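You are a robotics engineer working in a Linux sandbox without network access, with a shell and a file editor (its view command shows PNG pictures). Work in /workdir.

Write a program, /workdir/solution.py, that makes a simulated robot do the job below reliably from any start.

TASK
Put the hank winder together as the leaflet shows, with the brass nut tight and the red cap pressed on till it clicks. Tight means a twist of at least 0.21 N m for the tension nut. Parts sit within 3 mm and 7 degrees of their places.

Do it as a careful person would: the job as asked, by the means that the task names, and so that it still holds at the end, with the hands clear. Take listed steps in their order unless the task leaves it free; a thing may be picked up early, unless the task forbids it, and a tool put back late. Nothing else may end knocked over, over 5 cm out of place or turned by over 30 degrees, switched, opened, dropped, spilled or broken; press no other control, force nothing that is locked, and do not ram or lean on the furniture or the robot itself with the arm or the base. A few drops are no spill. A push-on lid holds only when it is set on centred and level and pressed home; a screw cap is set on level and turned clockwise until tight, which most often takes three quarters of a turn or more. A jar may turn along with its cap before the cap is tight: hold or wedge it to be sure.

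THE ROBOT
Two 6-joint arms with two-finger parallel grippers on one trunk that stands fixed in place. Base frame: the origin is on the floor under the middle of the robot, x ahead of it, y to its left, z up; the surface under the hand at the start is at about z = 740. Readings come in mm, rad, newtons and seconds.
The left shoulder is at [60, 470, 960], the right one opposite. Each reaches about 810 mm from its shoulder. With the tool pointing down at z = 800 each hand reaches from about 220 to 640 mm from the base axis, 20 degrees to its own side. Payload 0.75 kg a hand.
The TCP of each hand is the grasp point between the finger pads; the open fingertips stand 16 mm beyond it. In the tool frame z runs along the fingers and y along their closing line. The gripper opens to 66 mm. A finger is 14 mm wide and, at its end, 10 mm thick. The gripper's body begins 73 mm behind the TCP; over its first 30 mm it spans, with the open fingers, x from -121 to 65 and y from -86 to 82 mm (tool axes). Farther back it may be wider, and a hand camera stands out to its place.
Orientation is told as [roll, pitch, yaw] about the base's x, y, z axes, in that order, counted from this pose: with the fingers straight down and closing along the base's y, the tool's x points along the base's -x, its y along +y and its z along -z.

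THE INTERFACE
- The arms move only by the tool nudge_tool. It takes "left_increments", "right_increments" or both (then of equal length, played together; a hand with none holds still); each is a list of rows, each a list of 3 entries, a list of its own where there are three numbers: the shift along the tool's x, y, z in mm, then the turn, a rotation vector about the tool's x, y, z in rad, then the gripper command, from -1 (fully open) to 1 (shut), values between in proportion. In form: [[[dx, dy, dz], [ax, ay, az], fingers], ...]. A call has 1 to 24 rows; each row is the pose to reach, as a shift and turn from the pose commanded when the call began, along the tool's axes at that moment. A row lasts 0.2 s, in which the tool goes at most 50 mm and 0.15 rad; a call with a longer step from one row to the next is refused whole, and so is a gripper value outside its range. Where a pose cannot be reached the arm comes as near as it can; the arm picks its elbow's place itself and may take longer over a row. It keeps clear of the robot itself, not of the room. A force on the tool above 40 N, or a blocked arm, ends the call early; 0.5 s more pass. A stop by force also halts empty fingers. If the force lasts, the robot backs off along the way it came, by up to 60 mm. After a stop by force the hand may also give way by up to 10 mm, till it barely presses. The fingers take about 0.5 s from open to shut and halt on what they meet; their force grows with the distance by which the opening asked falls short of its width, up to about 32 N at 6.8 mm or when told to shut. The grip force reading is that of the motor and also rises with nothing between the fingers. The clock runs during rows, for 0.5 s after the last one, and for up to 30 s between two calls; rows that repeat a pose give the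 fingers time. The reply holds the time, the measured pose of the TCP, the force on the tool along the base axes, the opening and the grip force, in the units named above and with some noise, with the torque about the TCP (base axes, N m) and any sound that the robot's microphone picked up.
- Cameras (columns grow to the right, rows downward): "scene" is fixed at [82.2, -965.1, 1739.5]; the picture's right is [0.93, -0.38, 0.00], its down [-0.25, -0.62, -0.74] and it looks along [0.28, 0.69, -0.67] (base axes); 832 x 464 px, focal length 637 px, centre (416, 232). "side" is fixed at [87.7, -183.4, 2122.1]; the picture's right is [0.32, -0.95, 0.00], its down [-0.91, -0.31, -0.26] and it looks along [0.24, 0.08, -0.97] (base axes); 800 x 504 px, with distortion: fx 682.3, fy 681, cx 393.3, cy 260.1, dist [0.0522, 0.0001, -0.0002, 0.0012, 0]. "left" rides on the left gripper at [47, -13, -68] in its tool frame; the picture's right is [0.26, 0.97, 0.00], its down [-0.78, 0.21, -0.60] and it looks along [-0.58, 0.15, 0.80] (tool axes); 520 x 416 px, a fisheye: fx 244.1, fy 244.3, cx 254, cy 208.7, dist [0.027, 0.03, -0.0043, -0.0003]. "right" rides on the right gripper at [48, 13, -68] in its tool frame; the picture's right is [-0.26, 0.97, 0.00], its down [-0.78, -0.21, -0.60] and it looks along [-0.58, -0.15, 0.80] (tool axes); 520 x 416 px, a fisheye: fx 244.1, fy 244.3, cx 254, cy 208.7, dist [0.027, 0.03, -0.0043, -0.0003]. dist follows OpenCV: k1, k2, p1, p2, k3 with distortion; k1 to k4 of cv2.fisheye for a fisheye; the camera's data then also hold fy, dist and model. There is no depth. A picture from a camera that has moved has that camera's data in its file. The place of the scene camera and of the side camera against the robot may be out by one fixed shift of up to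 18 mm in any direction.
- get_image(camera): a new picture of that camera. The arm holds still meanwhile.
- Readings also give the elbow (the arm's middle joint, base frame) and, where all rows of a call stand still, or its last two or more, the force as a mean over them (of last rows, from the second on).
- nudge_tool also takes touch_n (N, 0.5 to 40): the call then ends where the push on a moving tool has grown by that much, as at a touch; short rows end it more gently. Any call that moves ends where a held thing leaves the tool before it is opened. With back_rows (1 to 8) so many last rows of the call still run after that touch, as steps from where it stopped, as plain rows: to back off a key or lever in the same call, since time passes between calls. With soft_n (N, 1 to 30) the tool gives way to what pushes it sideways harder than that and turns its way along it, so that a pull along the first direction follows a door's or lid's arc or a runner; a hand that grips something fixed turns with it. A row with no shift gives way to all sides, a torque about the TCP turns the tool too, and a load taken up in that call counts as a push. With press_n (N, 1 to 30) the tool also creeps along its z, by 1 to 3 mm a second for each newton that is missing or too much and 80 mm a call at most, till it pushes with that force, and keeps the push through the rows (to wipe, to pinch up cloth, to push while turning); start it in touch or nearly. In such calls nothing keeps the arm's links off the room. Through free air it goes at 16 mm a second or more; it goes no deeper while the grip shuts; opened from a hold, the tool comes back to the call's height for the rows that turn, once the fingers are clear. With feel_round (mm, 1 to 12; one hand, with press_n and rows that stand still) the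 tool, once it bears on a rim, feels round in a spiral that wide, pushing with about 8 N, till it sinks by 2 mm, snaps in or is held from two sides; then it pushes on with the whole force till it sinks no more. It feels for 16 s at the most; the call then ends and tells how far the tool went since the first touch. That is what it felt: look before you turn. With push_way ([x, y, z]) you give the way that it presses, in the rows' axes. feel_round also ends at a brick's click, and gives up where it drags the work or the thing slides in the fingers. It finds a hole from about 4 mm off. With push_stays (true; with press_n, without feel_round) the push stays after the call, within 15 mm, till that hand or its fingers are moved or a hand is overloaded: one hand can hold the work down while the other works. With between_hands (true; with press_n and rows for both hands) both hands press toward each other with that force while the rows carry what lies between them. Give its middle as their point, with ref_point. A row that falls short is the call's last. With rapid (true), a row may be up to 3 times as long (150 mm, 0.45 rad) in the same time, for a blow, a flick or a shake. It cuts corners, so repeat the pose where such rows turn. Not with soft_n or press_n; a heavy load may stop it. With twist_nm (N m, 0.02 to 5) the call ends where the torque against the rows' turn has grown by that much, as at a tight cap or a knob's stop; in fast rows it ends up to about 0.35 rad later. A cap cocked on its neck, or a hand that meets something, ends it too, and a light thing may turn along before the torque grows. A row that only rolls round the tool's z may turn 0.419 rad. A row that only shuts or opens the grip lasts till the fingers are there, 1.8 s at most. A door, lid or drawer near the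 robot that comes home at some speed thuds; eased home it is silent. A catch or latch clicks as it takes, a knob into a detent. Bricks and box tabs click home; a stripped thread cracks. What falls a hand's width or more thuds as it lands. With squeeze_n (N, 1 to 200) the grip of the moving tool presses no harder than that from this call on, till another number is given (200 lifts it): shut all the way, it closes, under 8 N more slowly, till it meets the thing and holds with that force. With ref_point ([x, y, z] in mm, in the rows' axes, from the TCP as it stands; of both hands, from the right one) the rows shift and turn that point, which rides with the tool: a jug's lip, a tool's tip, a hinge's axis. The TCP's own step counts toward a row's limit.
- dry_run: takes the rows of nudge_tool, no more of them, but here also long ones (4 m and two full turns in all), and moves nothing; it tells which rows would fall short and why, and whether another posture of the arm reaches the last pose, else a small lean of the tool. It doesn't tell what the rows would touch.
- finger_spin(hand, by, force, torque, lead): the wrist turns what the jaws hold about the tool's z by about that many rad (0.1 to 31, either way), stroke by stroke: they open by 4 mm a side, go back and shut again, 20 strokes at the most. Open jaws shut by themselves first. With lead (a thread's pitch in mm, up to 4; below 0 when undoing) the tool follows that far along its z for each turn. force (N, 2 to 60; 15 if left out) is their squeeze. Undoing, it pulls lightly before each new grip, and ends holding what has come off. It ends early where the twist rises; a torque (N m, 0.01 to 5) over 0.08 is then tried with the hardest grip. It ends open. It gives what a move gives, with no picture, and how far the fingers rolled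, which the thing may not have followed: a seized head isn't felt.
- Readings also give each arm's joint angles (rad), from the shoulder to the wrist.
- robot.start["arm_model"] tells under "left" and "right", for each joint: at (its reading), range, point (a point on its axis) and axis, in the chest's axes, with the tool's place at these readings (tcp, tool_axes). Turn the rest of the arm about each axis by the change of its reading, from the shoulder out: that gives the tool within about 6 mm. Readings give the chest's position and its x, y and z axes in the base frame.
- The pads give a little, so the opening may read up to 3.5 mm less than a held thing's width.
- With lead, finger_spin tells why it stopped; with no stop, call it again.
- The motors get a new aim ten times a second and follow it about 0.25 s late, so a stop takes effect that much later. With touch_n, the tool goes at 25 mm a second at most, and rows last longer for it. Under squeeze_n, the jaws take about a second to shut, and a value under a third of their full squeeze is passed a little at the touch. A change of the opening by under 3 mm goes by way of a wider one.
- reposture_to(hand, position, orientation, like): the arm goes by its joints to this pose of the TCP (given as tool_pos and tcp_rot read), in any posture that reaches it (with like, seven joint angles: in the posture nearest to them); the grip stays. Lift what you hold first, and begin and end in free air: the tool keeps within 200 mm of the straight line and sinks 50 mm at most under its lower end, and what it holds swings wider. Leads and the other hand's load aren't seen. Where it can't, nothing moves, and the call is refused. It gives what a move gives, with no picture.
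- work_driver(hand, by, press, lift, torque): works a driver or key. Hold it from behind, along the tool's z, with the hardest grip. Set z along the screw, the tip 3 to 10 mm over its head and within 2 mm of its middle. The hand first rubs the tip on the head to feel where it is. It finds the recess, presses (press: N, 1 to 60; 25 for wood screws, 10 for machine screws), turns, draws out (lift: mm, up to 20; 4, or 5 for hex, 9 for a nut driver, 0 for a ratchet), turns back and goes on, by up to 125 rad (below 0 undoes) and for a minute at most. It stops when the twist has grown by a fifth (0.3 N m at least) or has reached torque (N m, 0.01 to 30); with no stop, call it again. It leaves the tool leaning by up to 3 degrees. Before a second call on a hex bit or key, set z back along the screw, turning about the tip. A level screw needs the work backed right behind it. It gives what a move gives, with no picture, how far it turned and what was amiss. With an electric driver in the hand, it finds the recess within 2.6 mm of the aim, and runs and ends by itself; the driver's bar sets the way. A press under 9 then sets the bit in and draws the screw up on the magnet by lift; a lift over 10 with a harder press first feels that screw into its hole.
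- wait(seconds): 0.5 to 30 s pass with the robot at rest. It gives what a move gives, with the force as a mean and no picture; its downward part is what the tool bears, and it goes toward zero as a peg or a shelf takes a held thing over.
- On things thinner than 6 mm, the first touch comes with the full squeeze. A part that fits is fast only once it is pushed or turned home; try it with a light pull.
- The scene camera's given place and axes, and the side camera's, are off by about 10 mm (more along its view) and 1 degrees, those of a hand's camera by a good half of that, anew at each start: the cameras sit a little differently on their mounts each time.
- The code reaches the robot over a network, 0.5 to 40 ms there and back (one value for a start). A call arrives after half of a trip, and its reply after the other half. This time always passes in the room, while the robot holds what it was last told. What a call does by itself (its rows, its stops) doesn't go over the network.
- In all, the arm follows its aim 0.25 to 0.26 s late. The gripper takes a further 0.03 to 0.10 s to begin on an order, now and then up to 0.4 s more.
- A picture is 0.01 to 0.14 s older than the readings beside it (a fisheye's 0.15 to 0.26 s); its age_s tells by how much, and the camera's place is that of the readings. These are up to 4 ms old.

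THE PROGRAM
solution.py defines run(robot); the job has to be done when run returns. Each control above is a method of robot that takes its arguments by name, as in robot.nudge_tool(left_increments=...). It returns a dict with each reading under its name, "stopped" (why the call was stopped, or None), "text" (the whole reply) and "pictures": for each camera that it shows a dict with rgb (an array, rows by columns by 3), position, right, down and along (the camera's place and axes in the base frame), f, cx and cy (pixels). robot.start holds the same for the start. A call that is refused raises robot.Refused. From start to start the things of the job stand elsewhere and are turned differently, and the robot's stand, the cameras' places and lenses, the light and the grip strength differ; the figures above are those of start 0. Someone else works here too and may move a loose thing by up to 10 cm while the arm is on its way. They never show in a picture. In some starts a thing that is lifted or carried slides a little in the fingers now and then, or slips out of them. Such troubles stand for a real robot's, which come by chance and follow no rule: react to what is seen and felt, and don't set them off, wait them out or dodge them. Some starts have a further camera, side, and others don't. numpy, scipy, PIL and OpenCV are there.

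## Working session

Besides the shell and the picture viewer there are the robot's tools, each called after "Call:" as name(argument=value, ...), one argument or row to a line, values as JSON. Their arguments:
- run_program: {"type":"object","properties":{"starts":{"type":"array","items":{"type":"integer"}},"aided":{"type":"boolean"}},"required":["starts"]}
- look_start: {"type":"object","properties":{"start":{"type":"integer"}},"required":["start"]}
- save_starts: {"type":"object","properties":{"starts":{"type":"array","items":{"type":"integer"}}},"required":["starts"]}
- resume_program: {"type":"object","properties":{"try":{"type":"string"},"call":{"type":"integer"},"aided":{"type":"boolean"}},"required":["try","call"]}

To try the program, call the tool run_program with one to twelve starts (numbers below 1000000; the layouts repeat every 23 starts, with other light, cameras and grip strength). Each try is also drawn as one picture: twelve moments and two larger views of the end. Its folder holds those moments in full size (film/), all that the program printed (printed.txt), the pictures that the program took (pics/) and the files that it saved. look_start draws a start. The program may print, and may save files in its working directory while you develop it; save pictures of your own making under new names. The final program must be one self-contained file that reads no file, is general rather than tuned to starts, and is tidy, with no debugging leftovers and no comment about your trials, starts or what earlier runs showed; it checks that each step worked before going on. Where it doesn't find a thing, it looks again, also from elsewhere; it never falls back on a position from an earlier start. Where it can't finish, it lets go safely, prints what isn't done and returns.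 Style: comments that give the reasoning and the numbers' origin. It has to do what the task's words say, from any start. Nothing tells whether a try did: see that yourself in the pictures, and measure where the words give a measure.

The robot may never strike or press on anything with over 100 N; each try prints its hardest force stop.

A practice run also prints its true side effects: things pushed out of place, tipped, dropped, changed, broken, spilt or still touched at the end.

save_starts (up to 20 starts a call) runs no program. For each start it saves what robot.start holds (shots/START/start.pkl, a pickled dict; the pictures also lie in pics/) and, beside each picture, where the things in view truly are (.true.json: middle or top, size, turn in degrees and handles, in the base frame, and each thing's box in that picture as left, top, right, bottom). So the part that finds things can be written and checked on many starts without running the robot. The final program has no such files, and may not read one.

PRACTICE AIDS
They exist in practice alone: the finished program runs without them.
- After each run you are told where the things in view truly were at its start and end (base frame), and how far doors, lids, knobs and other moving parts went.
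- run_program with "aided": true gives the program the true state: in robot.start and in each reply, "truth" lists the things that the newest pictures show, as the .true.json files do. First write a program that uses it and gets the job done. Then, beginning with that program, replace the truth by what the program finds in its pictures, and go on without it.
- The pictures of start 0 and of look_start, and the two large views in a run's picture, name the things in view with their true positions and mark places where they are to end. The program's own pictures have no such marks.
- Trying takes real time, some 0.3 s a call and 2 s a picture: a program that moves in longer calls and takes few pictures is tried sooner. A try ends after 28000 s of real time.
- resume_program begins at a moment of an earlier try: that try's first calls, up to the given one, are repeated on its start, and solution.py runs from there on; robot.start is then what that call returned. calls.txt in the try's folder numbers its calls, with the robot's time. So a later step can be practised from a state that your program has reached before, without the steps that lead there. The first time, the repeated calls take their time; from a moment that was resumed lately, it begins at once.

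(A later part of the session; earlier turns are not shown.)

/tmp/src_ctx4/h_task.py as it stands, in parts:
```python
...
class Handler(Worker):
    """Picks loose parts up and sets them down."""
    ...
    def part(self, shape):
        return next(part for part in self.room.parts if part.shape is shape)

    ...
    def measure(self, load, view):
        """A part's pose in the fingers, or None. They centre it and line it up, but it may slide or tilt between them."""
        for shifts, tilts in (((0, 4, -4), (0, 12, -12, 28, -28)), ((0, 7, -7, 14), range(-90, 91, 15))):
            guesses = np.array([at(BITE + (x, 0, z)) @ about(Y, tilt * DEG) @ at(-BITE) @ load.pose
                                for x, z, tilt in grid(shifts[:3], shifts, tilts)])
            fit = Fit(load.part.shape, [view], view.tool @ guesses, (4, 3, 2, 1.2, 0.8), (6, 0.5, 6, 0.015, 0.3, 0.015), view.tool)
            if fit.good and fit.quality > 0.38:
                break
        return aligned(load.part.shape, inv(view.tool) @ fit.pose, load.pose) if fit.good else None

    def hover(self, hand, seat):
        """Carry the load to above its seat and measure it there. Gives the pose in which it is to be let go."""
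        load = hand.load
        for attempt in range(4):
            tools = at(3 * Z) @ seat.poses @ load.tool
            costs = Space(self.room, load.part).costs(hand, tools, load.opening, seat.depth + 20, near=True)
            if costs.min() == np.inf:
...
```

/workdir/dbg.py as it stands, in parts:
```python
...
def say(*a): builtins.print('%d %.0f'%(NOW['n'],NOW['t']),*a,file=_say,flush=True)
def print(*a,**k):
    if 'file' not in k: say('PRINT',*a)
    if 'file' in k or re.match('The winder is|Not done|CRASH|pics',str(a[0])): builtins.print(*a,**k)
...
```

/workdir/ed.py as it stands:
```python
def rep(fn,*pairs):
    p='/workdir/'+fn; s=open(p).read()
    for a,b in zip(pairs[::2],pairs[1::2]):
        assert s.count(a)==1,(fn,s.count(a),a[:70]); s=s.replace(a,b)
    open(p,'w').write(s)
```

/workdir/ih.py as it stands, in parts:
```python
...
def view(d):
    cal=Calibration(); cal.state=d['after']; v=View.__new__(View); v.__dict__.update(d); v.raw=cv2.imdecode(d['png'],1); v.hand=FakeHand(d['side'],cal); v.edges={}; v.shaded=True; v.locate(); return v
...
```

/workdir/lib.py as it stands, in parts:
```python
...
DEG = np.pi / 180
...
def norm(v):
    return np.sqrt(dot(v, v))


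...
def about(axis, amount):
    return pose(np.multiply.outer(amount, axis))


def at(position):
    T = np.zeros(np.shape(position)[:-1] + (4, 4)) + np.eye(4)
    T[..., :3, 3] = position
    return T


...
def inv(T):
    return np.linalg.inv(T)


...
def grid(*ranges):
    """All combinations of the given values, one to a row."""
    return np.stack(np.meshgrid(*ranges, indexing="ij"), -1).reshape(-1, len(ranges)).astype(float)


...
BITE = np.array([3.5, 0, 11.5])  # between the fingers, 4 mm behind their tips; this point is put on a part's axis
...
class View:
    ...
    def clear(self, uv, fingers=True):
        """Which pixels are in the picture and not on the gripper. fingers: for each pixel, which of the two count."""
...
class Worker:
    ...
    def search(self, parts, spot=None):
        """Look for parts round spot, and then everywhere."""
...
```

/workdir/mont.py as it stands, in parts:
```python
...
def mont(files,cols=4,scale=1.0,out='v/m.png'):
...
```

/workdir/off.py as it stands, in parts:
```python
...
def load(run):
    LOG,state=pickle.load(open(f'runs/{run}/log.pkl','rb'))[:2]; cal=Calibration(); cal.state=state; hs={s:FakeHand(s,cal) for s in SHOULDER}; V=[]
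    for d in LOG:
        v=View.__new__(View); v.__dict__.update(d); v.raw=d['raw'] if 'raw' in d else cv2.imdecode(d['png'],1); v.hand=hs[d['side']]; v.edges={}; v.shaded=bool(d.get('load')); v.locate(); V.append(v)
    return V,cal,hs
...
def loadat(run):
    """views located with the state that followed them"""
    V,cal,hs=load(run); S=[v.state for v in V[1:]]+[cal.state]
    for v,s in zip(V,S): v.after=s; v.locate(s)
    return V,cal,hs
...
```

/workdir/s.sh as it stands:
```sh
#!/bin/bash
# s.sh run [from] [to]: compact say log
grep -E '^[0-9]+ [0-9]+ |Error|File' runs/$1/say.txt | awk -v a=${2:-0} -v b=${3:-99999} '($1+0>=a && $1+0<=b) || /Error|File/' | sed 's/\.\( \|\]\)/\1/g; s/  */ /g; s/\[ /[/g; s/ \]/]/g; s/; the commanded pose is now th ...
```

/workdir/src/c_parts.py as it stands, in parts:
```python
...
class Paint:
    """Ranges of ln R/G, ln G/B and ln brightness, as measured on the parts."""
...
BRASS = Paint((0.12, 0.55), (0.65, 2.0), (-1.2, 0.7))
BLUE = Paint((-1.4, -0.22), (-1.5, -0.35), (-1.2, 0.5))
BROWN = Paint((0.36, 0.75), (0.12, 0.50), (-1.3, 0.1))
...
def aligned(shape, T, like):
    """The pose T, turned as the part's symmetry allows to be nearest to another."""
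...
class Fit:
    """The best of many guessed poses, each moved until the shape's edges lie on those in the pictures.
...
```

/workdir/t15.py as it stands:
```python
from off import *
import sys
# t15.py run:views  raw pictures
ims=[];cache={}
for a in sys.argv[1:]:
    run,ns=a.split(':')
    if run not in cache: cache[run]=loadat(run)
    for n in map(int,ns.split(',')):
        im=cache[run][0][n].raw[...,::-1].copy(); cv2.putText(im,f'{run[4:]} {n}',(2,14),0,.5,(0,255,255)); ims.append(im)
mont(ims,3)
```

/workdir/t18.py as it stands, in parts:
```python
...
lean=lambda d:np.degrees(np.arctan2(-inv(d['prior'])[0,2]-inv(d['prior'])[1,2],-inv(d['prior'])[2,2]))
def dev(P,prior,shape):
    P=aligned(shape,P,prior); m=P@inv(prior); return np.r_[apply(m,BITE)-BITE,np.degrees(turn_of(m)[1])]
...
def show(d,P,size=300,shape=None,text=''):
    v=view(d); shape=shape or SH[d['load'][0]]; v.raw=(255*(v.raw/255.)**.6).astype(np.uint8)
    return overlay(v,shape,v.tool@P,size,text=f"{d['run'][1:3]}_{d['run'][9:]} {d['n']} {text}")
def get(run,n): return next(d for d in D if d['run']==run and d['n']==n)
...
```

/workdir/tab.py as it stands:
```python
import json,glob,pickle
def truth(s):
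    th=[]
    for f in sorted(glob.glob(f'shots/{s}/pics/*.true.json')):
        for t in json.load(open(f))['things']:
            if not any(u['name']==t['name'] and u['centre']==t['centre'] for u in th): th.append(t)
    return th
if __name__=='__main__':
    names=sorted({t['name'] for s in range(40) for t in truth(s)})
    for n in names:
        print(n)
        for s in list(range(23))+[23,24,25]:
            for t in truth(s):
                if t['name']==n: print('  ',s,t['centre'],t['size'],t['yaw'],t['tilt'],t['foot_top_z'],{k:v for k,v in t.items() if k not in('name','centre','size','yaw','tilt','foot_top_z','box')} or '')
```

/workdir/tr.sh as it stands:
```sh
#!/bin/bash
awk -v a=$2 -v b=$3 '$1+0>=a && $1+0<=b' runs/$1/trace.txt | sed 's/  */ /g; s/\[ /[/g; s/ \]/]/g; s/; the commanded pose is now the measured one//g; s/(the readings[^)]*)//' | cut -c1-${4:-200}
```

View /workdir/v/m.png

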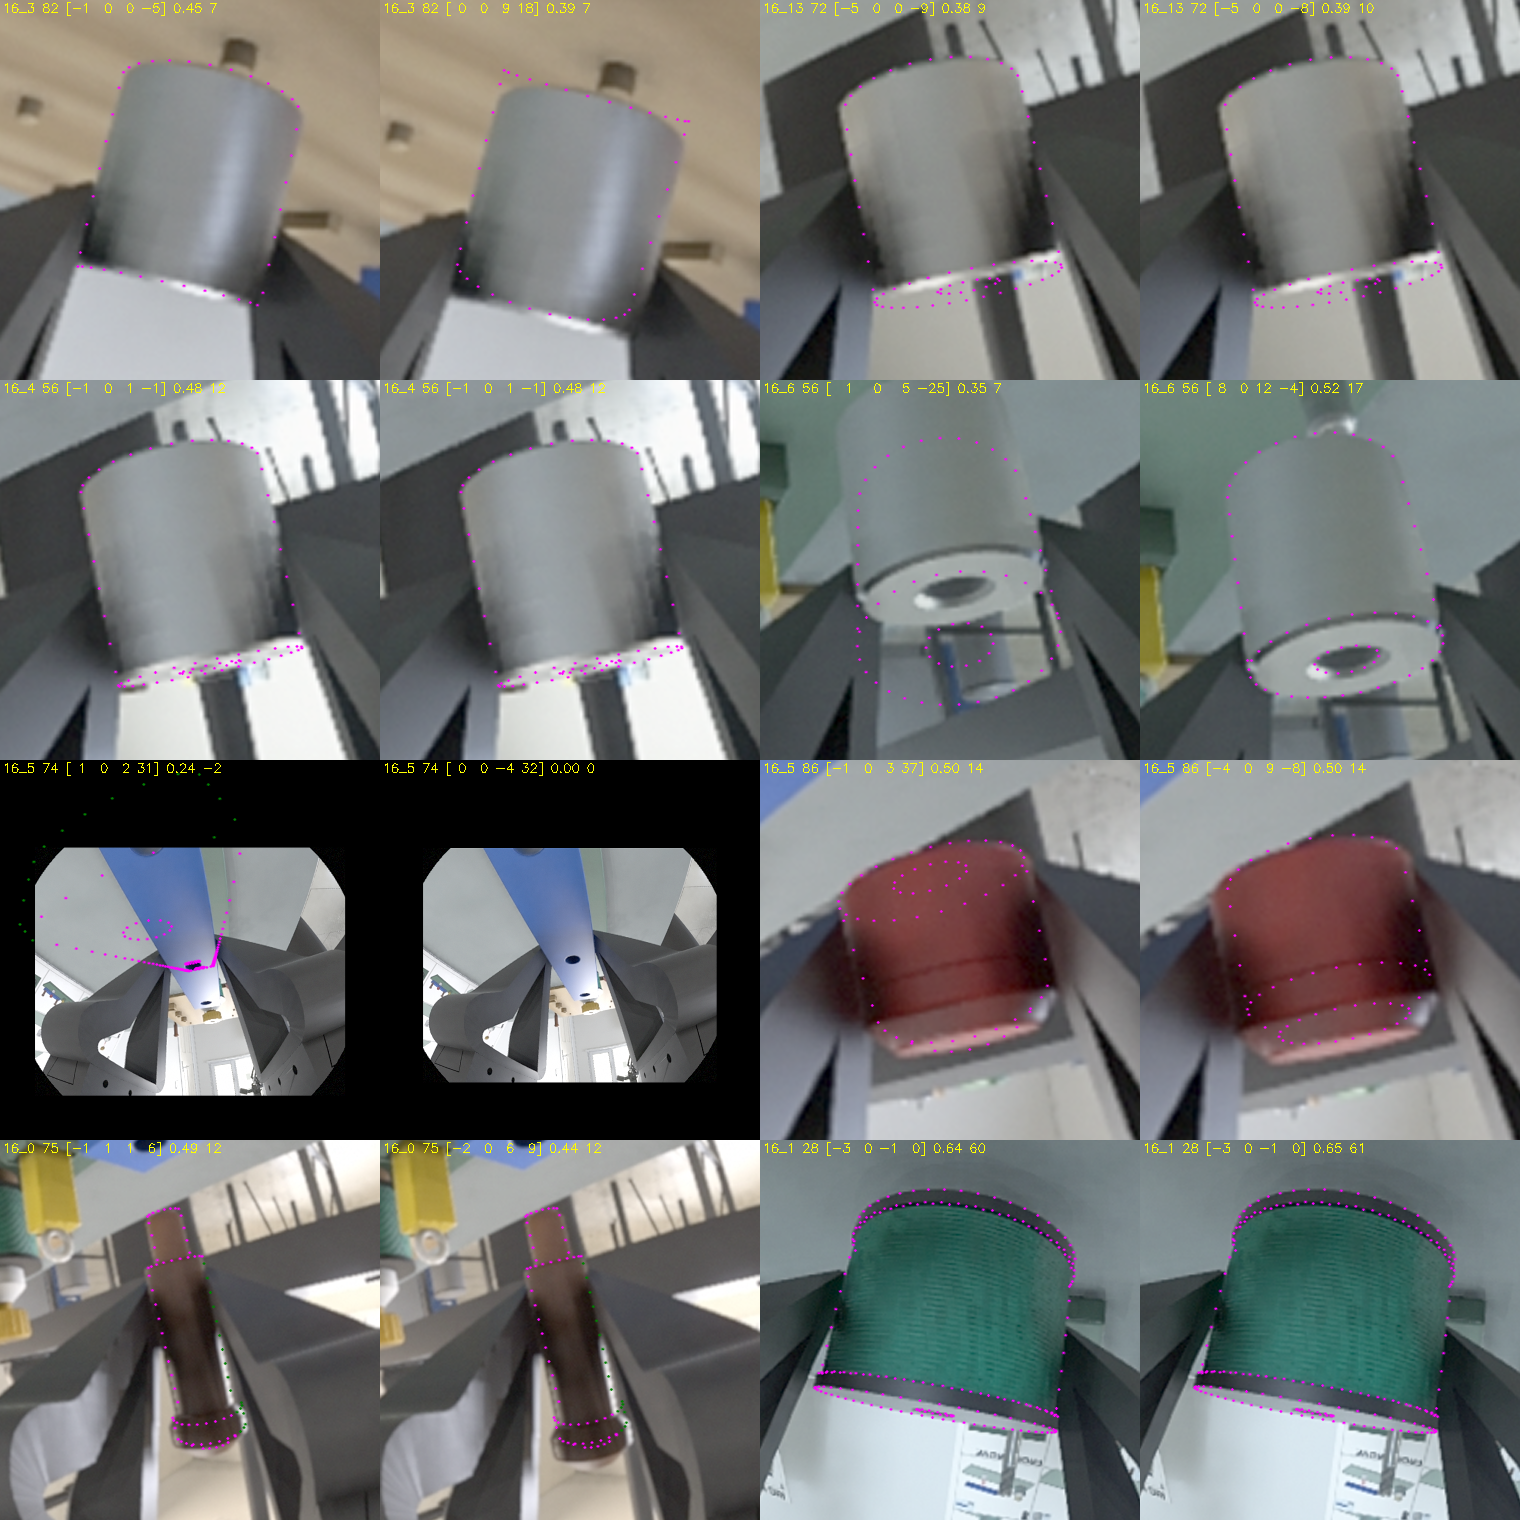

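```bash
cd /workdir; cat > stat.py <<'E'
import sys,glob,re,collections
rows=[]
for f in sorted(sum([glob.glob(f'runs/{p}_start*/say.txt') for p in sys.argv[1:]],[])):
    L=[l for l in open(f) if re.match(r'\d+ \d+ ',l)]; M=[k for k,l in enumerate(L) if ' MOVE ' in l]+[len(L)]
    for a,b in zip(M,M[1:]):
        m=re.search(r'MOVE \d+ ([a-z ]+?) \[.*tilt (\d+) (\w) lean (-?\d+) z (\d+) cost \S+ (\w+)',L[a]); seg=''.join(L[a+1:b]); name=m[1]
        seg=re.split(r'\n\d+ \d+ SEEN ',seg)[0]
        taps=len(re.findall('lower enter',seg)); bad=[k for k in('DOUBT','NOT SEEN','PRINT','thud','pop','40 N','plates') if k in re.sub(r'PRINT (The winder|pics|.*not where it was(?<!aside: not where it was)).*','',seg)]
        rows.append((m[6],abs(int(m[4])),int(m[4]),name,m[3],taps,bad,f.split('/')[1][2:].replace('start',''),L[a].split()[0]))
for kind in('final','relay'):
    for lo,hi in((0,12),(12,27),(27,37),(37,200)):
        R=[r for r in rows if r[0]==kind and lo<=r[1]<hi]; B=[r for r in R if r[5]>3 or r[6]]
        print(kind,lo,hi,'n',len(R),'trouble',len(B),'taps>1',sum(r[5]>1 for r in R))
        for r in B: print('     ',r[7],r[8],r[3],r[4],r[2],'taps',r[5],*r[6])
E
mv stat.py st.py; python st.py 016
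```

```text
final 0 12 n 61 trouble 5 taps>1 5
      6_11 185 nut r 10 taps 1 NOT SEEN PRINT thud
      6_13 928 winding arm r 0 taps 4 DOUBT NOT SEEN PRINT
      6_13 1009 winding arm r 5 taps 7 DOUBT PRINT
      6_5 212 nut r 0 taps 1 NOT SEEN PRINT
      6_8 208 cone r 0 taps 0 PRINT
final 12 27 n 19 trouble 2 taps>1 4
      6_14 99 spool l -25 taps 3 DOUBT
      6_14 171 cone l -25 taps 3 40 N
final 27 37 n 5 trouble 2 taps>1 2
      6_0 65 cork washer r -30 taps 9
      6_9 149 cone l -30 taps 15
final 37 200 n 29 trouble 16 taps>1 13
      6_0 219 spool r -45 taps 2 DOUBT 40 N plates
      6_0 620 peg r -40 taps 0 PRINT
      6_0 666 peg r -55 taps 3 NOT SEEN PRINT pop
      6_1 351 line guide r -40 taps 14 DOUBT
      6_13 375 line guide r -40 taps 3 DOUBT
      6_13 460 bush r -55 taps 14
      6_13 642 winding arm r -45 taps 2 DOUBT NOT SEEN PRINT plates
      6_3 100 spool r -40 taps 0 PRINT
      6_3 111 spool r -40 taps 2 DOUBT NOT SEEN PRINT
      6_3 692 peg r -40 taps 1 NOT SEEN PRINT thud
      6_4 332 line guide r -40 taps 0 PRINT
      6_4 366 line guide r -55 taps 2 DOUBT
      6_4 425 bush r -55 taps 0 PRINT
      6_5 629 red cap r -50 taps 0 PRINT plates
      6_7 230 nut r -40 taps 8 NOT SEEN PRINT plates
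      6_8 507 red cap r 55 taps 3 DOUBT
relay 0 12 n 18 trouble 0 taps>1 0
relay 12 27 n 9 trouble 0 taps>1 0
relay 27 37 n 3 trouble 0 taps>1 0
relay 37 200 n 12 trouble 2 taps>1 0
      6_5 601 red cap r -120 taps 0 PRINT
      6_7 337 nut r -150 taps 0 PRINT
```

```bash
cd /workdir; ./s.sh 016_start9 300 500 | grep -v lower | head -30; ./tr.sh 016_start9 383 452 130 | grep -v " r 2 \[" 
```

```text
320 514 enter True calls 84 fr [1 1.1 1 0.8 1 1.3]
325 519 held 31 [1.3 0.1 0.2] 
329 524 SEEN cone 32 
333 537 MOVE 33 nut [303.6 198.2 756.3] tilt 91 l lean 55 z 11 cost 4.1 final
340 550 miss [0.6 -0.6 0.8]
342 554 took w 30.1
346 567 inhand 34 [1 -0.1 1.1] tilt 1.1 
354 576 enter True calls 8 fr [1.1 1.1 0.9 0.9 0.7 1.2]
356 576 held 35 [0.1 -0.6 0.4] 
360 582 SEEN nut 36 
365 598 base 37 True [0.7 0.8 0]
419 712 ! r 15 : the torque grew by the amount asked
439 735 base 38 True [-16.4 -1 4.8]
444 746 NOT SEEN nut 38 +5
444 746 screw False [6, -3, 10, 11, 9, 7, 8, 5, 'T', 3, 4, 2, 4, 8, 3, 7, -1, 5, 2, False, 2]
451 759 ! r 5 : the force on the tool passed its limit at 40 N 
455 765 ! r 5 : the force on the tool passed its limit at 40 N 
459 771 ! r 4 : the force on the tool passed its limit at 40 N 
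469 789 NOT SEEN nut 42 +5
469 789 screw False []
477 804 ! r 4 : the force on the tool passed its limit at 40 N 
484 814 ! r 3 : the force on the tool passed its limit at 40 N 
494 830 NOT SEEN nut 46 +5
494 830 screw False []
494 830 PRINT Not done: the nut does not come fast Not on the winder: line guide, bush, winding arm, red cap, peg, peg.
495 836 PRINT pics 49 cpu 63 mem 180 fitted 4
383 629.1 r 3 {'squeeze_n': 9} [459.9 -45.8 830.9] F [18.5 19.3 5.7] w 34.0 q [0.81 0.98 0.75 0.01 1.39 -2.69] 
384 633.3 r 16 {'twist_nm': 0.15} [459.6 -45.4 833.1] F [9.8 9.6 5.3] w 30.1 q [0.81 0.97 0.75 0.01 1.39 2.7] 
385 634.5 r 3 [459.4 -45.6 833.4] F [-20.6 -22. -0.9] w 46.0 q [0.81 0.97 0.75 0.01 1.39 2.7] 
386 637.8 r 14 [459. -45.1 830.8] F [11.8 13.8 2.5] w 46.0 q [0.81 0.97 0.76 0.01 1.38 -2.69] 
388 640.9 r 3 {'squeeze_n': 9} [459.5 -46.6 832.3] F [6.8 7.2 5.5] w 31.4 q [0.81 0.97 0.76 0.01 1.39 -2.7] 
389 645.5 r 16 {'twist_nm': 0.15} [459.5 -46.1 833.] F [17.8 18.6 8.4] w 30.6 q [0.81 0.97 0.76 0.01 1.39 2.7] 
390 646.6 r 3 [459.4 -46.3 833.] F [-13.8 -14.5 -0.2] w 46.3 q [0.81 0.97 0.76 0.01 1.39 2.71] 
391 650.0 r 14 [460.6 -45.9 832.8] F [10. 11.9 3.4] w 46.3 q [0.81 0.97 0.76 0.01 1.39 -2.69] 
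397 656.7 r 3 {'squeeze_n': 9} [458.8 -46.8 833.8] F [-22.3 -22. -0.2] w 31.1 q [0.81 0.97 0.75 0.01 1.4 -2.69] 
398 662.0 r 16 {'twist_nm': 0.15} [458.9 -46.6 833.2] F [-8.5 -7.9 1.] w 30.6 q [0.81 0.97 0.75 0.01 1.4 2.7] 
399 663.1 r 3 [459.8 -46.4 833.] F [10.4 11.4 4.5] w 46.4 q [0.81 0.97 0.75 0.02 1.39 2.69] 
400 666.5 r 14 [460.8 -46.8 833.1] F [8.9 9.4 3.5] w 46.4 q [0.81 0.97 0.75 0.01 1.39 -2.69] 
402 669.4 r 3 {'squeeze_n': 9} [458.9 -46.8 833.5] F [-21.2 -22.3 0.3] w 31.2 q [0.81 0.97 0.75 0.01 1.4 -2.68] 
403 674.3 r 16 {'twist_nm': 0.15} [459. -46.8 833.5] F [-7.5 -7.9 -0.3] w 30.5 q [0.81 0.97 0.75 0.01 1.4 2.71] 
404 675.4 r 3 [458.7 -47. 833.6] F [-19.1 -21.4 -1.5] w 46.4 q [0.81 0.97 0.75 0.01 1.4 2.72] 
405 678.7 r 14 [458.8 -45.7 834.1] F [-6.3 -7. 1.7] w 46.4 q [0.81 0.97 0.75 0.01 1.4 -2.69] 
409 683.8 r 3 {'squeeze_n': 9} [457.7 -47.3 832.6] F [6.5 6.1 1.9] w 31.2 q [0.81 0.97 0.75 0.01 1.4 -2.69] 
410 688.3 r 16 {'twist_nm': 0.15} [457.6 -47. 833.3] F [-5.5 -7.2 0.1] w 30.6 q [0.81 0.97 0.75 0. 1.4 2.7] 
411 689.4 r 3 [457.2 -47.8 832.] F [-7.7 -6.8 -0.3] w 46.4 q [0.81 0.98 0.75 0. 1.4 2.7] 
412 692.7 r 14 [457.2 -48.2 833.5] F [-14. -15.2 -0.3] w 46.4 q [0.81 0.98 0.75 0. 1.41 -2.69] 
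414 695.6 r 3 {'squeeze_n': 9} [459.2 -46.3 836.6] F [9.8 10.6 5.8] w 31.4 q [0.81 0.98 0.74 0.01 1.41 -2.69] 
415 700.6 r 16 {'twist_nm': 0.15} [458.5 -45.4 833.4] F [11.1 13.1 3.5] w 30.3 q [0.81 0.98 0.75 0.01 1.4 2.69] 
416 701.7 r 3 [458.7 -46. 833.1] F [6.6 8.1 2.] w 46.2 q [0.81 0.98 0.75 0.01 1.4 2.69] 
417 705.1 r 14 [459.4 -46.8 831.7] F [-18.9 -19.3 -2.1] w 46.2 q [0.81 0.98 0.75 0.01 1.4 -2.68] 
418 706.2 r 3 {'squeeze_n': 9} [460.8 -45.6 836.4] F [-9.6 -10.6 0.8] w 31.0 q [0.81 0.98 0.73 0.01 1.41 -2.69] 
419 711.8 r 16 {'twist_nm': 0.15} [467.1 -59.8 832.4] F [-3.1 -4.8 2.3] w 24.5 q [0.79 0.98 0.74 -0.01 1.43 1.84] stopped in row 1
420 712.9 r 3 {'squeeze_n': 200} [471.5 -64.5 833.8] F [-20.1 -23.2 -2.3] w 0.0 q [0.78 0.98 0.74 -0.01 1.43 1.82] 
421 713.6 r 1 [471.6 -64.5 833.9] F [-1.5 -6.2 0.8] w 0.0 q [0.78 0.98 0.74 -0.01 1.43 1.84] 
422 714.5 r 1 [472.1 -64. 833.4] F [13.9 11. 3.3] w 0.0 q [0.78 0.98 0.74 -0.01 1.43 1.86] 
423 715.4 r 1 [472.3 -63.9 833.] F [-7.7 -12.5 -1.8] w 0.0 q [0.78 0.98 0.74 -0.01 1.42 1.88] 
424 716.1 r 1 [472.2 -64. 833.1] F [-12.3 -16.1 -2.] w 0.0 q [0.78 0.98 0.74 -0.01 1.42 1.9] 
425 716.8 r 1 [472.9 -63.8 831.6] F [22.3 19.3 5.1] w 0.0 q [0.78 0.98 0.74 -0.01 1.42 1.92] 
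426 717.5 r 1 [472.5 -64.1 831.8] F [-15.4 -19.5 -2.8] w 0.0 q [0.78 0.98 0.74 -0.01 1.42 1.94] 
427 718.3 r 1 [472.6 -64. 832.5] F [15.1 11.2 2.7] w 0.0 q [0.78 0.98 0.74 -0.01 1.42 1.96] 
428 719.0 r 1 [472.4 -64.2 832.3] F [-15.2 -19.5 -2.8] w 0.0 q [0.78 0.98 0.74 -0.01 1.42 1.99] 
429 719.7 r 1 [472.2 -64.3 832.7] F [-9.8 -13.6 -1.] w 0.0 q [0.78 0.98 0.74 -0.01 1.42 2.] 
430 720.5 r 1 [472.6 -63.8 835.1] F [-20.4 -23.9 -3.] w 0.0 q [0.78 0.98 0.73 -0.01 1.43 2.02] 
431 721.6 r 3 [469.4 -58.1 835.] F [11.7 11.4 2.9] w 46.7 q [0.79 0.98 0.73 -0.01 1.42 2.02] 
432 724.5 r 12 [468.4 -57. 835.6] F [2.8 3.7 1.6] w 46.7 q [0.79 0.98 0.73 -0.01 1.42 -2.68] 
433 726.3 r 6 [459.3 -43.7 840.2] F [25.3 26.4 -2.2] w 46.7 q [0.81 0.96 0.76 0.01 1.38 -2.66] 
435 730.3 r 3 {'squeeze_n': 9} [458.3 -47.4 841.] F [9.7 11.5 -5.3] w 0.0 q [0.81 0.95 0.77 0.01 1.4 -2.67] 
436 731.7 r 3 [458.4 -47.4 841.3] F [12.2 14.1 -4.9] w 46.5 q [0.81 0.95 0.77 0.01 1.4 -2.67] 
437 734.0 r 9 [457.3 -48.7 888.7] F [-3.2 -4. -9.1] w 46.5 q [0.81 0.93 0.66 0.01 1.54 -2.67] 
438 735.4 r 3 [457.5 -48.8 889.9] F [14.7 14.4 -3.3] w 66.1 q [0.81 0.92 0.66 0.01 1.54 -2.67] 
440 739.5 r 14 [390.6 -24.4 913.1] F [14.1 27.1 -0.4] w 66.1 q [1.11 0.76 0.96 -0.52 1.44 -2.52] 
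442 745.2 r 24 [433.5 -73.5 926.1] F [15.2 15.4 -1.3] w 66.1 q [0.75 0.56 1.22 0.2 1.17 -1.47] 
445 751.3 r 21 [432. -47.3 884.4] F [-13.7 -16.9 -0.7] w 66.1 q [0.84 0.83 0.86 0.01 1.43 -2.58] 
447 753.2 r 5 [434.1 -49.3 870.2] F [2.2 2.3 4.6] w 46.0 q [0.84 0.83 0.9 0.01 1.38 -2.59] 
448 754.7 r 5 [430.8 -47.1 861.2] F [5.1 5.9 5.7] w 46.0 q [0.85 0.83 0.93 0.01 1.35 -2.59] 
449 756.3 r 5 [431.9 -47.7 856.7] F [-4.9 -5.1 11.1] w 46.0 q [0.85 0.83 0.94 0.01 1.33 -2.58] 
450 757.8 r 5 [432.2 -47.2 856.6] F [-13.5 -12.3 19.4] w 46.7 q [0.84 0.83 0.94 0.01 1.33 -2.58] 
451 759.4 r 5 [432.2 -46.9 857.2] F [15.7 17.6 7.9] w 47.3 q [0.84 0.83 0.94 0.01 1.33 -2.58] stopped in row 5 (right hand): the f
452 760.9 r 5 [432.5 -46.5 857.1] F [-1.3 -0.3 13.5] w 46.5 q [0.85 0.83 0.94 0.01 1.32 -2.58] 
```

```bash
cd /workdir; python t15.py 016_start13:90,92,93,94,95,181 016_start9:37,38,39
```

```text
(no output)
```

View /workdir/v/m.png

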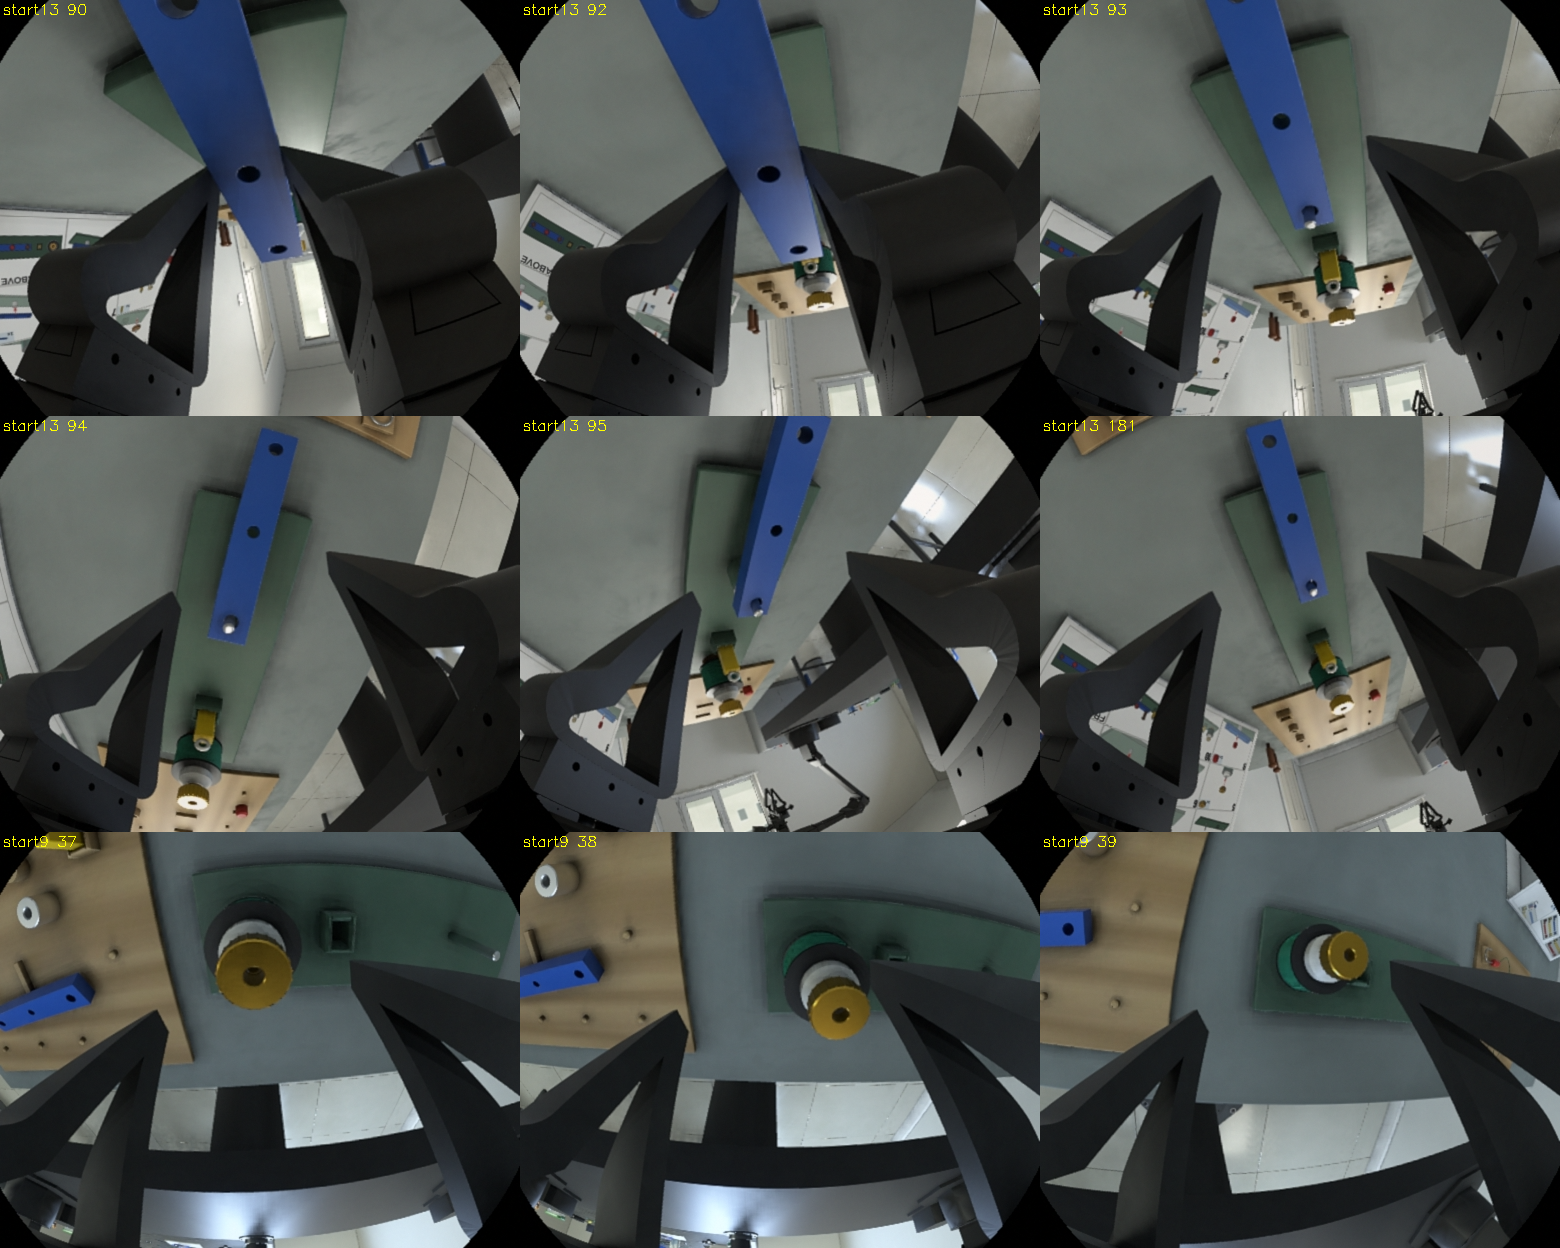

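```bash
cd /workdir; sed -n 176,330p src/b_camera.py; python - <<'E'
from off import *
V,cal,hs=loadat('016_start13')
for n in list(range(78,96)): print(n,V[n].side,V[n].call,V[n].after[33:]*(1,1,57.3),V[n].after[30:33]*(1,1,57.3), V[n].load and V[n].load[0])
E
```

```text
            return None
        points, near, uv, normals = points[seen], near[seen], uv[seen], normals[seen]
        offsets = np.arange(-reach - 5, reach + 5.1, 0.5)
        rgb = view.profiles(uv, normals, offsets, 2).astype(np.float32)
        colours, level = colour_of(rgb), rgb.mean(-1)
        spread = 0.3 * np.sum(self.colour[:2] ** 2)
        plate = cv2.blur(np.exp(-norm(colours[..., :2] - self.colour[:2]) ** 2 / spread) * (level > 0.25), (5, 1))
        table = cv2.blur(np.exp(-norm(colours[..., :2]) ** 2 / spread) * (level > 0.45) * (level < 1.5), (5, 1))
        match, offsets = plate[:, :-14] * table[:, 14:], offsets[7:-7]
        # The share of the plate's colour in each pixel; the contact shadow along a bottom edge is divided out.
        weights = rgb_of(self.colour) - 1
        share = rgb @ weights / (weights @ weights) / np.where(near[:, None], level, level[:, [level.shape[1] // 2]])
        slope = -cv2.GaussianBlur(np.gradient(share, 0.5, axis=1), (0, 0), 1.5, sigmaY=1e-3)[:, 7:-7]
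        best = (match * np.clip(slope, 0, 0.3) * np.exp(-0.5 * (offsets / reach) ** 2)).argmax(1)
        best, fraction = peak(slope, best)
        rows = np.arange(len(uv))
        good = (match[rows, best] > 0.3) & (slope[rows, best] > 0.08)
        found = uv + normals * (offsets[best] + 0.5 * fraction)[:, None]
        return (points[good], found[good], normals[good]) if good.sum() >= 5 else None


def peak(values, index):
    """Climb each row of values from index to the next maximum; give its index and the sub-sample fraction."""
    def value(k):
        return np.take_along_axis(values, (index + k)[..., None], -1)[..., 0]

    for _ in range(2):
        index = np.clip(index, 2, values.shape[-1] - 3)
        index = index + (value(1) > value(0)) - (value(-1) > value(0))
    curvature = np.minimum(value(-1) - 2 * value(0) + value(1), -1e-6)
    return index, np.clip(0.5 * (value(-1) - value(1)) / curvature, -1, 1)


# The board has the line guide's holder and two cups for pegs; the base has a socket, and later the arm's two holes.
BOARD = Plate(30, (280, 340), 743.0, 749.0, WOOD, [(90, -125, 766, 16), (90, -50, 763, 9), (90, 20, 763, 9)])
BASE = Plate(33, (99.3, 309.3), 745.0, 753.3, GREEN, [(0, 52, 775, 16), (0, 0, 797, 11), (0, -130, 797, 11)])


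class Calibration:
    ARM_SPREAD = np.r_[np.array([0.6, 0.6, 0.6, 2.5, 1.5, 2.5]) * DEG, 4, 4, 2, [6] * 3, [0.5 * DEG] * 3]
    PLATE_SPREAD = np.array([60, 60, 0.15])
    # What the model leaves unexplained in any one picture; it caps the weight of that picture.
    VIEW_NOISE = np.diag(np.r_[[0.25] * 3, [0.05 * DEG] * 3] ** 2)

    def __init__(self):
        self.state = np.zeros(36)
        self.prior = self.state.copy(), np.diag(np.r_[self.ARM_SPREAD, self.ARM_SPREAD, self.PLATE_SPREAD,
                                                      self.PLATE_SPREAD] ** -2.0)
        self.information = self.prior[1]
        self.views = []

    def find_plates(self, view):
        """First guess at both plates: the best fitting green and wooden rectangles in a top view of the table."""
        step, best = 4, {}
        xs, ys = np.arange(150, 850, step), np.arange(-800, 700, step)
        for plate in (BASE, BOARD):
            best[plate] = (0.45, None)
            for yaw in np.arange(-15, 16, 5) * DEG:
                spots = apply(about(Z, yaw), grid(xs, ys, [plate.top])).reshape(len(xs), len(ys), 3)
                uv = view.project(spots)
                colours = view.colour(uv)
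                match = (norm(colours[..., :2] - plate.colour[:2]) < 0.13) & (colours[..., 2] > -0.9)
                match = (match & view.inside(uv)).astype(np.float32)
                inner, outer = (tuple(int(n) for n in (2 * plate.half[::-1] + rim) / step) for rim in (0, 40))
                within, around = (cv2.boxFilter(match, -1, size, normalize=False) for size in (inner, outer))
                score = (2 * within - around) / np.prod(inner)
                if plate is BOARD:  # this kit's board lies beside the base, to its left; another kit lies to its right
                    score[abs(spots[..., 1] - best[BASE][1][1] - 360) > 150] = 0
                if score.max() > best[plate][0]:
                    best[plate] = (score.max(), np.r_[spots.reshape(-1, 3)[score.argmax(), :2], yaw])
            if best[plate][1] is None:
                return False
        for plate, (_, place) in best.items():
            self.state[plate.slots] = self.prior[0][plate.slots] = place
            self.loosen(plate, 15)
        return True

    def terms(self, view, plate, state):
        """A picture's edge residuals, their slopes by the camera's pose, and that pose's slopes by the state."""
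        points, found, normals = view.edges[plate]
        T = plate.pose(state)
        points = apply(T, points)
        uv = view.project(points)
        slopes = view.gradients(points, uv, normals)
        units = np.hypot(1, norm(slopes))  # px when far, mm when near: there the plates' rounded edges limit it
        by_camera = -np.hstack([slopes, np.cross(points - view.eye, slopes)]) / units[:, None]
        axes = np.array([link[:3, :3] @ axis for link, axis in zip(view.links, JOINT_AXES)])
        by_arm = np.zeros((6, 15))
        by_arm[:, :6] = np.hstack([np.cross(axes, view.eye - place_of(view.links[:6])), axes]).T
        by_arm[:3, 6:9] = np.eye(3)
        by_arm[:3, 9:12] = by_arm[3:, 12:] = view.tool[:3, :3]
        by_state = np.zeros((6, len(state)))
        by_state[:, view.hand.slots] = by_arm
        by_state[:, plate.slots] = -np.array([[*X, 0, 0, 0], [*Y, 0, 0, 0], [*np.cross(Z, view.eye - place_of(T)), *Z]]).T
        return dot(uv - found, normals) / units, by_camera, by_state

    def adjust(self, views, state, prior, scale, rounds):
        """Gauss-Newton steps; residuals beyond scale count less and less."""
        for _ in range(rounds):
            information, slope = prior[1].copy(), prior[1] @ (state - prior[0])
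            for view in views:
                view.locate(state)
                for plate in view.edges:
                    residuals, by_camera, by_state = self.terms(view, plate, state)
                    weighted = by_camera.T * 0.3 / (scale ** 2 * (1 + (residuals / scale) ** 2) ** (1 if scale > 4 else 2))
                    cap = by_state.T @ inv(np.eye(6) + weighted @ by_camera @ self.VIEW_NOISE)
                    information += cap @ weighted @ by_camera @ by_state
                    slope += cap @ weighted @ residuals
            state = state - np.linalg.solve(information, slope)
        for view in views:
            view.locate(state)
        return state, information

    def add(self, view, reach, plates=(BOARD, BASE)):
        """Lock a picture onto the plates, searching ever more narrowly from reach (px), and refit.

        view.edges is left with the plates that it has locked on.
        """
        state = self.state
        for width, scale in ((45, 12), (30, 6), (16, 3), (8, 1.5), (4, 0.7), (3, 0.6)):
            if width <= reach:
                found = {plate: plate.find_edges(view, state, width) for plate in plates}
                view.edges = {plate: edges for plate, edges in found.items() if edges}
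                state, information = self.adjust([view], state, (self.state, self.information), scale, 3)
        locked = [plate for plate in view.edges if np.sum(abs(self.terms(view, plate, state)[0]) < 0.6)
                  > max(12, 0.5 * len(view.edges[plate][0]))]
        if len(locked) == len(view.edges):
            self.state, self.information = state, information
        else:
            view.locate()
            self.add(view, reach, locked)

    def refine(self, view):
        """Fit anew to all pictures so far, which undoes early guesses. Only while the plates are still untouched."""
        if view.edges:
            self.views.append(view)
            self.state, self.information = self.adjust(self.views, self.state, self.prior, 0.7, 2)

    def loosen(self, plate, shift):
        """The plates lie loose on the table: allow that one has slid by about shift since it was last seen."""
        spread = np.zeros(len(self.state))
        spread[plate.slots] = shift, shift, shift / 200
        self.information = inv(inv(self.information) + np.diag(spread ** 2))
78 right 551 [ 458.84 -267.     -0.51] [470.44  91.64  -0.29] bush
79 right 553 [ 458.96 -266.97   -0.48] [470.48  91.58  -0.28] bush
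80 right 634 [ 459.21 -267.27   -0.54] [470.49  91.59  -0.28] bush
81 right 638 [ 459.64 -266.97   -0.43] [470.49  91.55  -0.28] None
82 right 642 [ 459.65 -266.91   -0.41] [470.21  91.71  -0.21] None
83 right 652 [ 459.65 -266.92   -0.42] [470.41  91.56  -0.19] winding arm
84 right 656 [ 459.65 -266.92   -0.42] [470.41  91.56  -0.19] winding arm
85 right 658 [ 459.65 -266.92   -0.42] [470.41  91.56  -0.19] winding arm
86 right 660 [ 459.64 -328.03   -0.91] [470.03  92.8   -0.2 ] winding arm
87 right 664 [ 459.64 -328.06   -0.92] [470.25  92.82  -0.22] winding arm
88 right 666 [ 459.63 -328.06   -0.92] [470.24  92.83  -0.22] winding arm
89 right 668 [ 459.64 -328.07   -0.92] [470.34  92.84  -0.22] winding arm
90 right 687 [ 457.55 -328.06   -0.32] [470.34  92.83  -0.22] winding arm
91 right 690 [ 457.48 -328.07   -0.11] [470.34  92.83  -0.22] winding arm
92 right 692 [ 457.51 -328.09   -0.11] [470.31  92.68  -0.23] winding arm
93 right 713 [ 457.96 -328.36   -0.44] [470.33  92.56  -0.23] None
94 right 715 [ 458.07 -327.93   -0.32] [470.37  92.4   -0.21] None
95 right 717 [ 458.09 -327.92   -0.32] [470.35  92.46  -0.21] None
```

```bash
cd /workdir; python - <<'E'
from ed import rep
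rep('src/c_parts.py','BLUE = Paint((-1.4, -0.22), (-1.5, -0.35), (-1.2, 0.5))','BLUE = Paint((-1.4, -0.06), (-1.5, -0.22), (-1.2, 0.8))')
rep('src/h_task.py',
'''        """A part's pose in the fingers, or None. They centre it and line it up, but it may slide or tilt between them."""
        for shifts, tilts in (((0, 4, -4), (0, 12, -12, 28, -28)), ((0, 7, -7, 14), range(-90, 91, 15))):
            guesses = np.array([at(BITE + (x, 0, z)) @ about(Y, tilt * DEG) @ at(-BITE) @ load.pose
                                for x, z, tilt in grid(shifts[:3], shifts, tilts)])
            fit = Fit(load.part.shape, [view], view.tool @ guesses, (4, 3, 2, 1.2, 0.8), (6, 0.5, 6, 0.015, 0.3, 0.015), view.tool)
            if fit.good and fit.quality > 0.38:
                break
        return aligned(load.part.shape, inv(view.tool) @ fit.pose, load.pose) if fit.good else None
''','''        """A part's pose in the fingers, or None. They centre it and line it up, but it may slide or tilt between them.

        One picture tells depth and tilt poorly, so a pose far from the last one has to fit clearly better.
        """
        def fit(xs, zs, tilts, shift, tilt):
            x, z, tilts = grid(xs, zs, tilts).T
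            guesses = at(BITE + np.c_[x, 0 * x, z]) @ about(Y, tilts * DEG) @ at(-BITE) @ load.pose
            return Fit(load.part.shape, [view], view.tool @ guesses, (4, 3, 2, 1.2, 0.8),
                       (shift, 0.5, shift, 0.015, tilt, 0.015), view.tool)

        near = fit((0, 2, -2), (0, 2, -2), [0], 1.5, 0.025)
        far = fit(range(-14, 15, 7), range(-7, 22, 7), range(-75, 76, 15), 6, 0.3)
        best = far if far.score > 1.25 * max(near.score, 0) + 3 else near
        return aligned(load.part.shape, inv(view.tool) @ best.pose, load.pose) if best.good else None
''')
E
python build.py dbg.py; cat > t21.py <<'E'
from t18 import *
import types
FITS=[]; _i=Fit.__init__
def init(s,*a,**k): _i(s,*a,**k); FITS.append(s)
Fit.__init__=init
def meas(d,P):
    v=view(d); shape=SH[d['load'][0]]; L=types.SimpleNamespace(pose=P,part=types.SimpleNamespace(shape=shape)); FITS.clear()
    return Handler.measure(None,L,v),[(f.score,f.quality,inv(v.tool)@f.pose) for f in FITS]
if __name__=='__main__':
    out=[]; t=time.time(); half=int(sys.argv[1]); runs=sorted({d['run'] for d in D})[half::2]
    for d in D:
        if d['run'] not in runs or (d['run']<'016' and d['load'][0]=='line guide' and not d['first']): continue
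        if d['first']: P=d['prior']
        r,fits=meas(d,P); out.append((d['run'],d['n'],P,r,fits))
        if r is not None: P=r
    pickle.dump(out,open(f'v/meas{half}.pkl','wb')); print(len(out),time.time()-t)
E
cat > t22.py <<'E'
from t18 import *
M=sorted(sum([pickle.load(open(f'v/meas{h}.pkl','rb')) for h in(0,1)],[]),key=lambda m:m[:2]); ims=[]; R={}
for run,n,P,r,fits in M:
    d=get(run,n); shape=SH[d['load'][0]]; far=fits[1][0]>1.25*max(fits[0][0],0)+3; e=dev(fits[far][2],P,shape)
    if d['first'] and not far: R.setdefault(shape.name,[]).append(np.r_[e,fits[0][1]])
    if r is None or far or norm(e[:3])>4.5 or abs(e[3])>5:
        print(run[1:3]+'_'+run[9:],n,shape.name,'F' if d['first'] else 'h' if 'seen' in d else 'c','lean %.0f'%lean(d),e.round(0),'NONE' if r is None else '','near %.0f %.2f far %.0f %.2f'%(*fits[0][:2],*fits[1][:2]))
        ims.append(show(d,fits[far][2],250,text=str(e.round(0).astype(int))))
for k,v in R.items(): v=np.array(v); print(k,len(v),v.mean(0),v.std(0))
mont(ims[:36],6)
E
OMP_NUM_THREADS=1 python t21.py 0 & OMP_NUM_THREADS=1 python t21.py 1; wait; python t22.py
```

```text
165 257.8590953350067
231 348.1904511451721Traceback (most recent call last):
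  File "/workdir/t22.py", line 4, in <module>
    d=get(run,n); shape=SH[d['load'][0]]; far=fits[1][0]>1.25*max(fits[0][0],0)+3; e=dev(fits[far][2],P,shape)
                                                                                         ~~~~^^^^^
TypeError: list indices must be integers or slices, not numpy.bool
```

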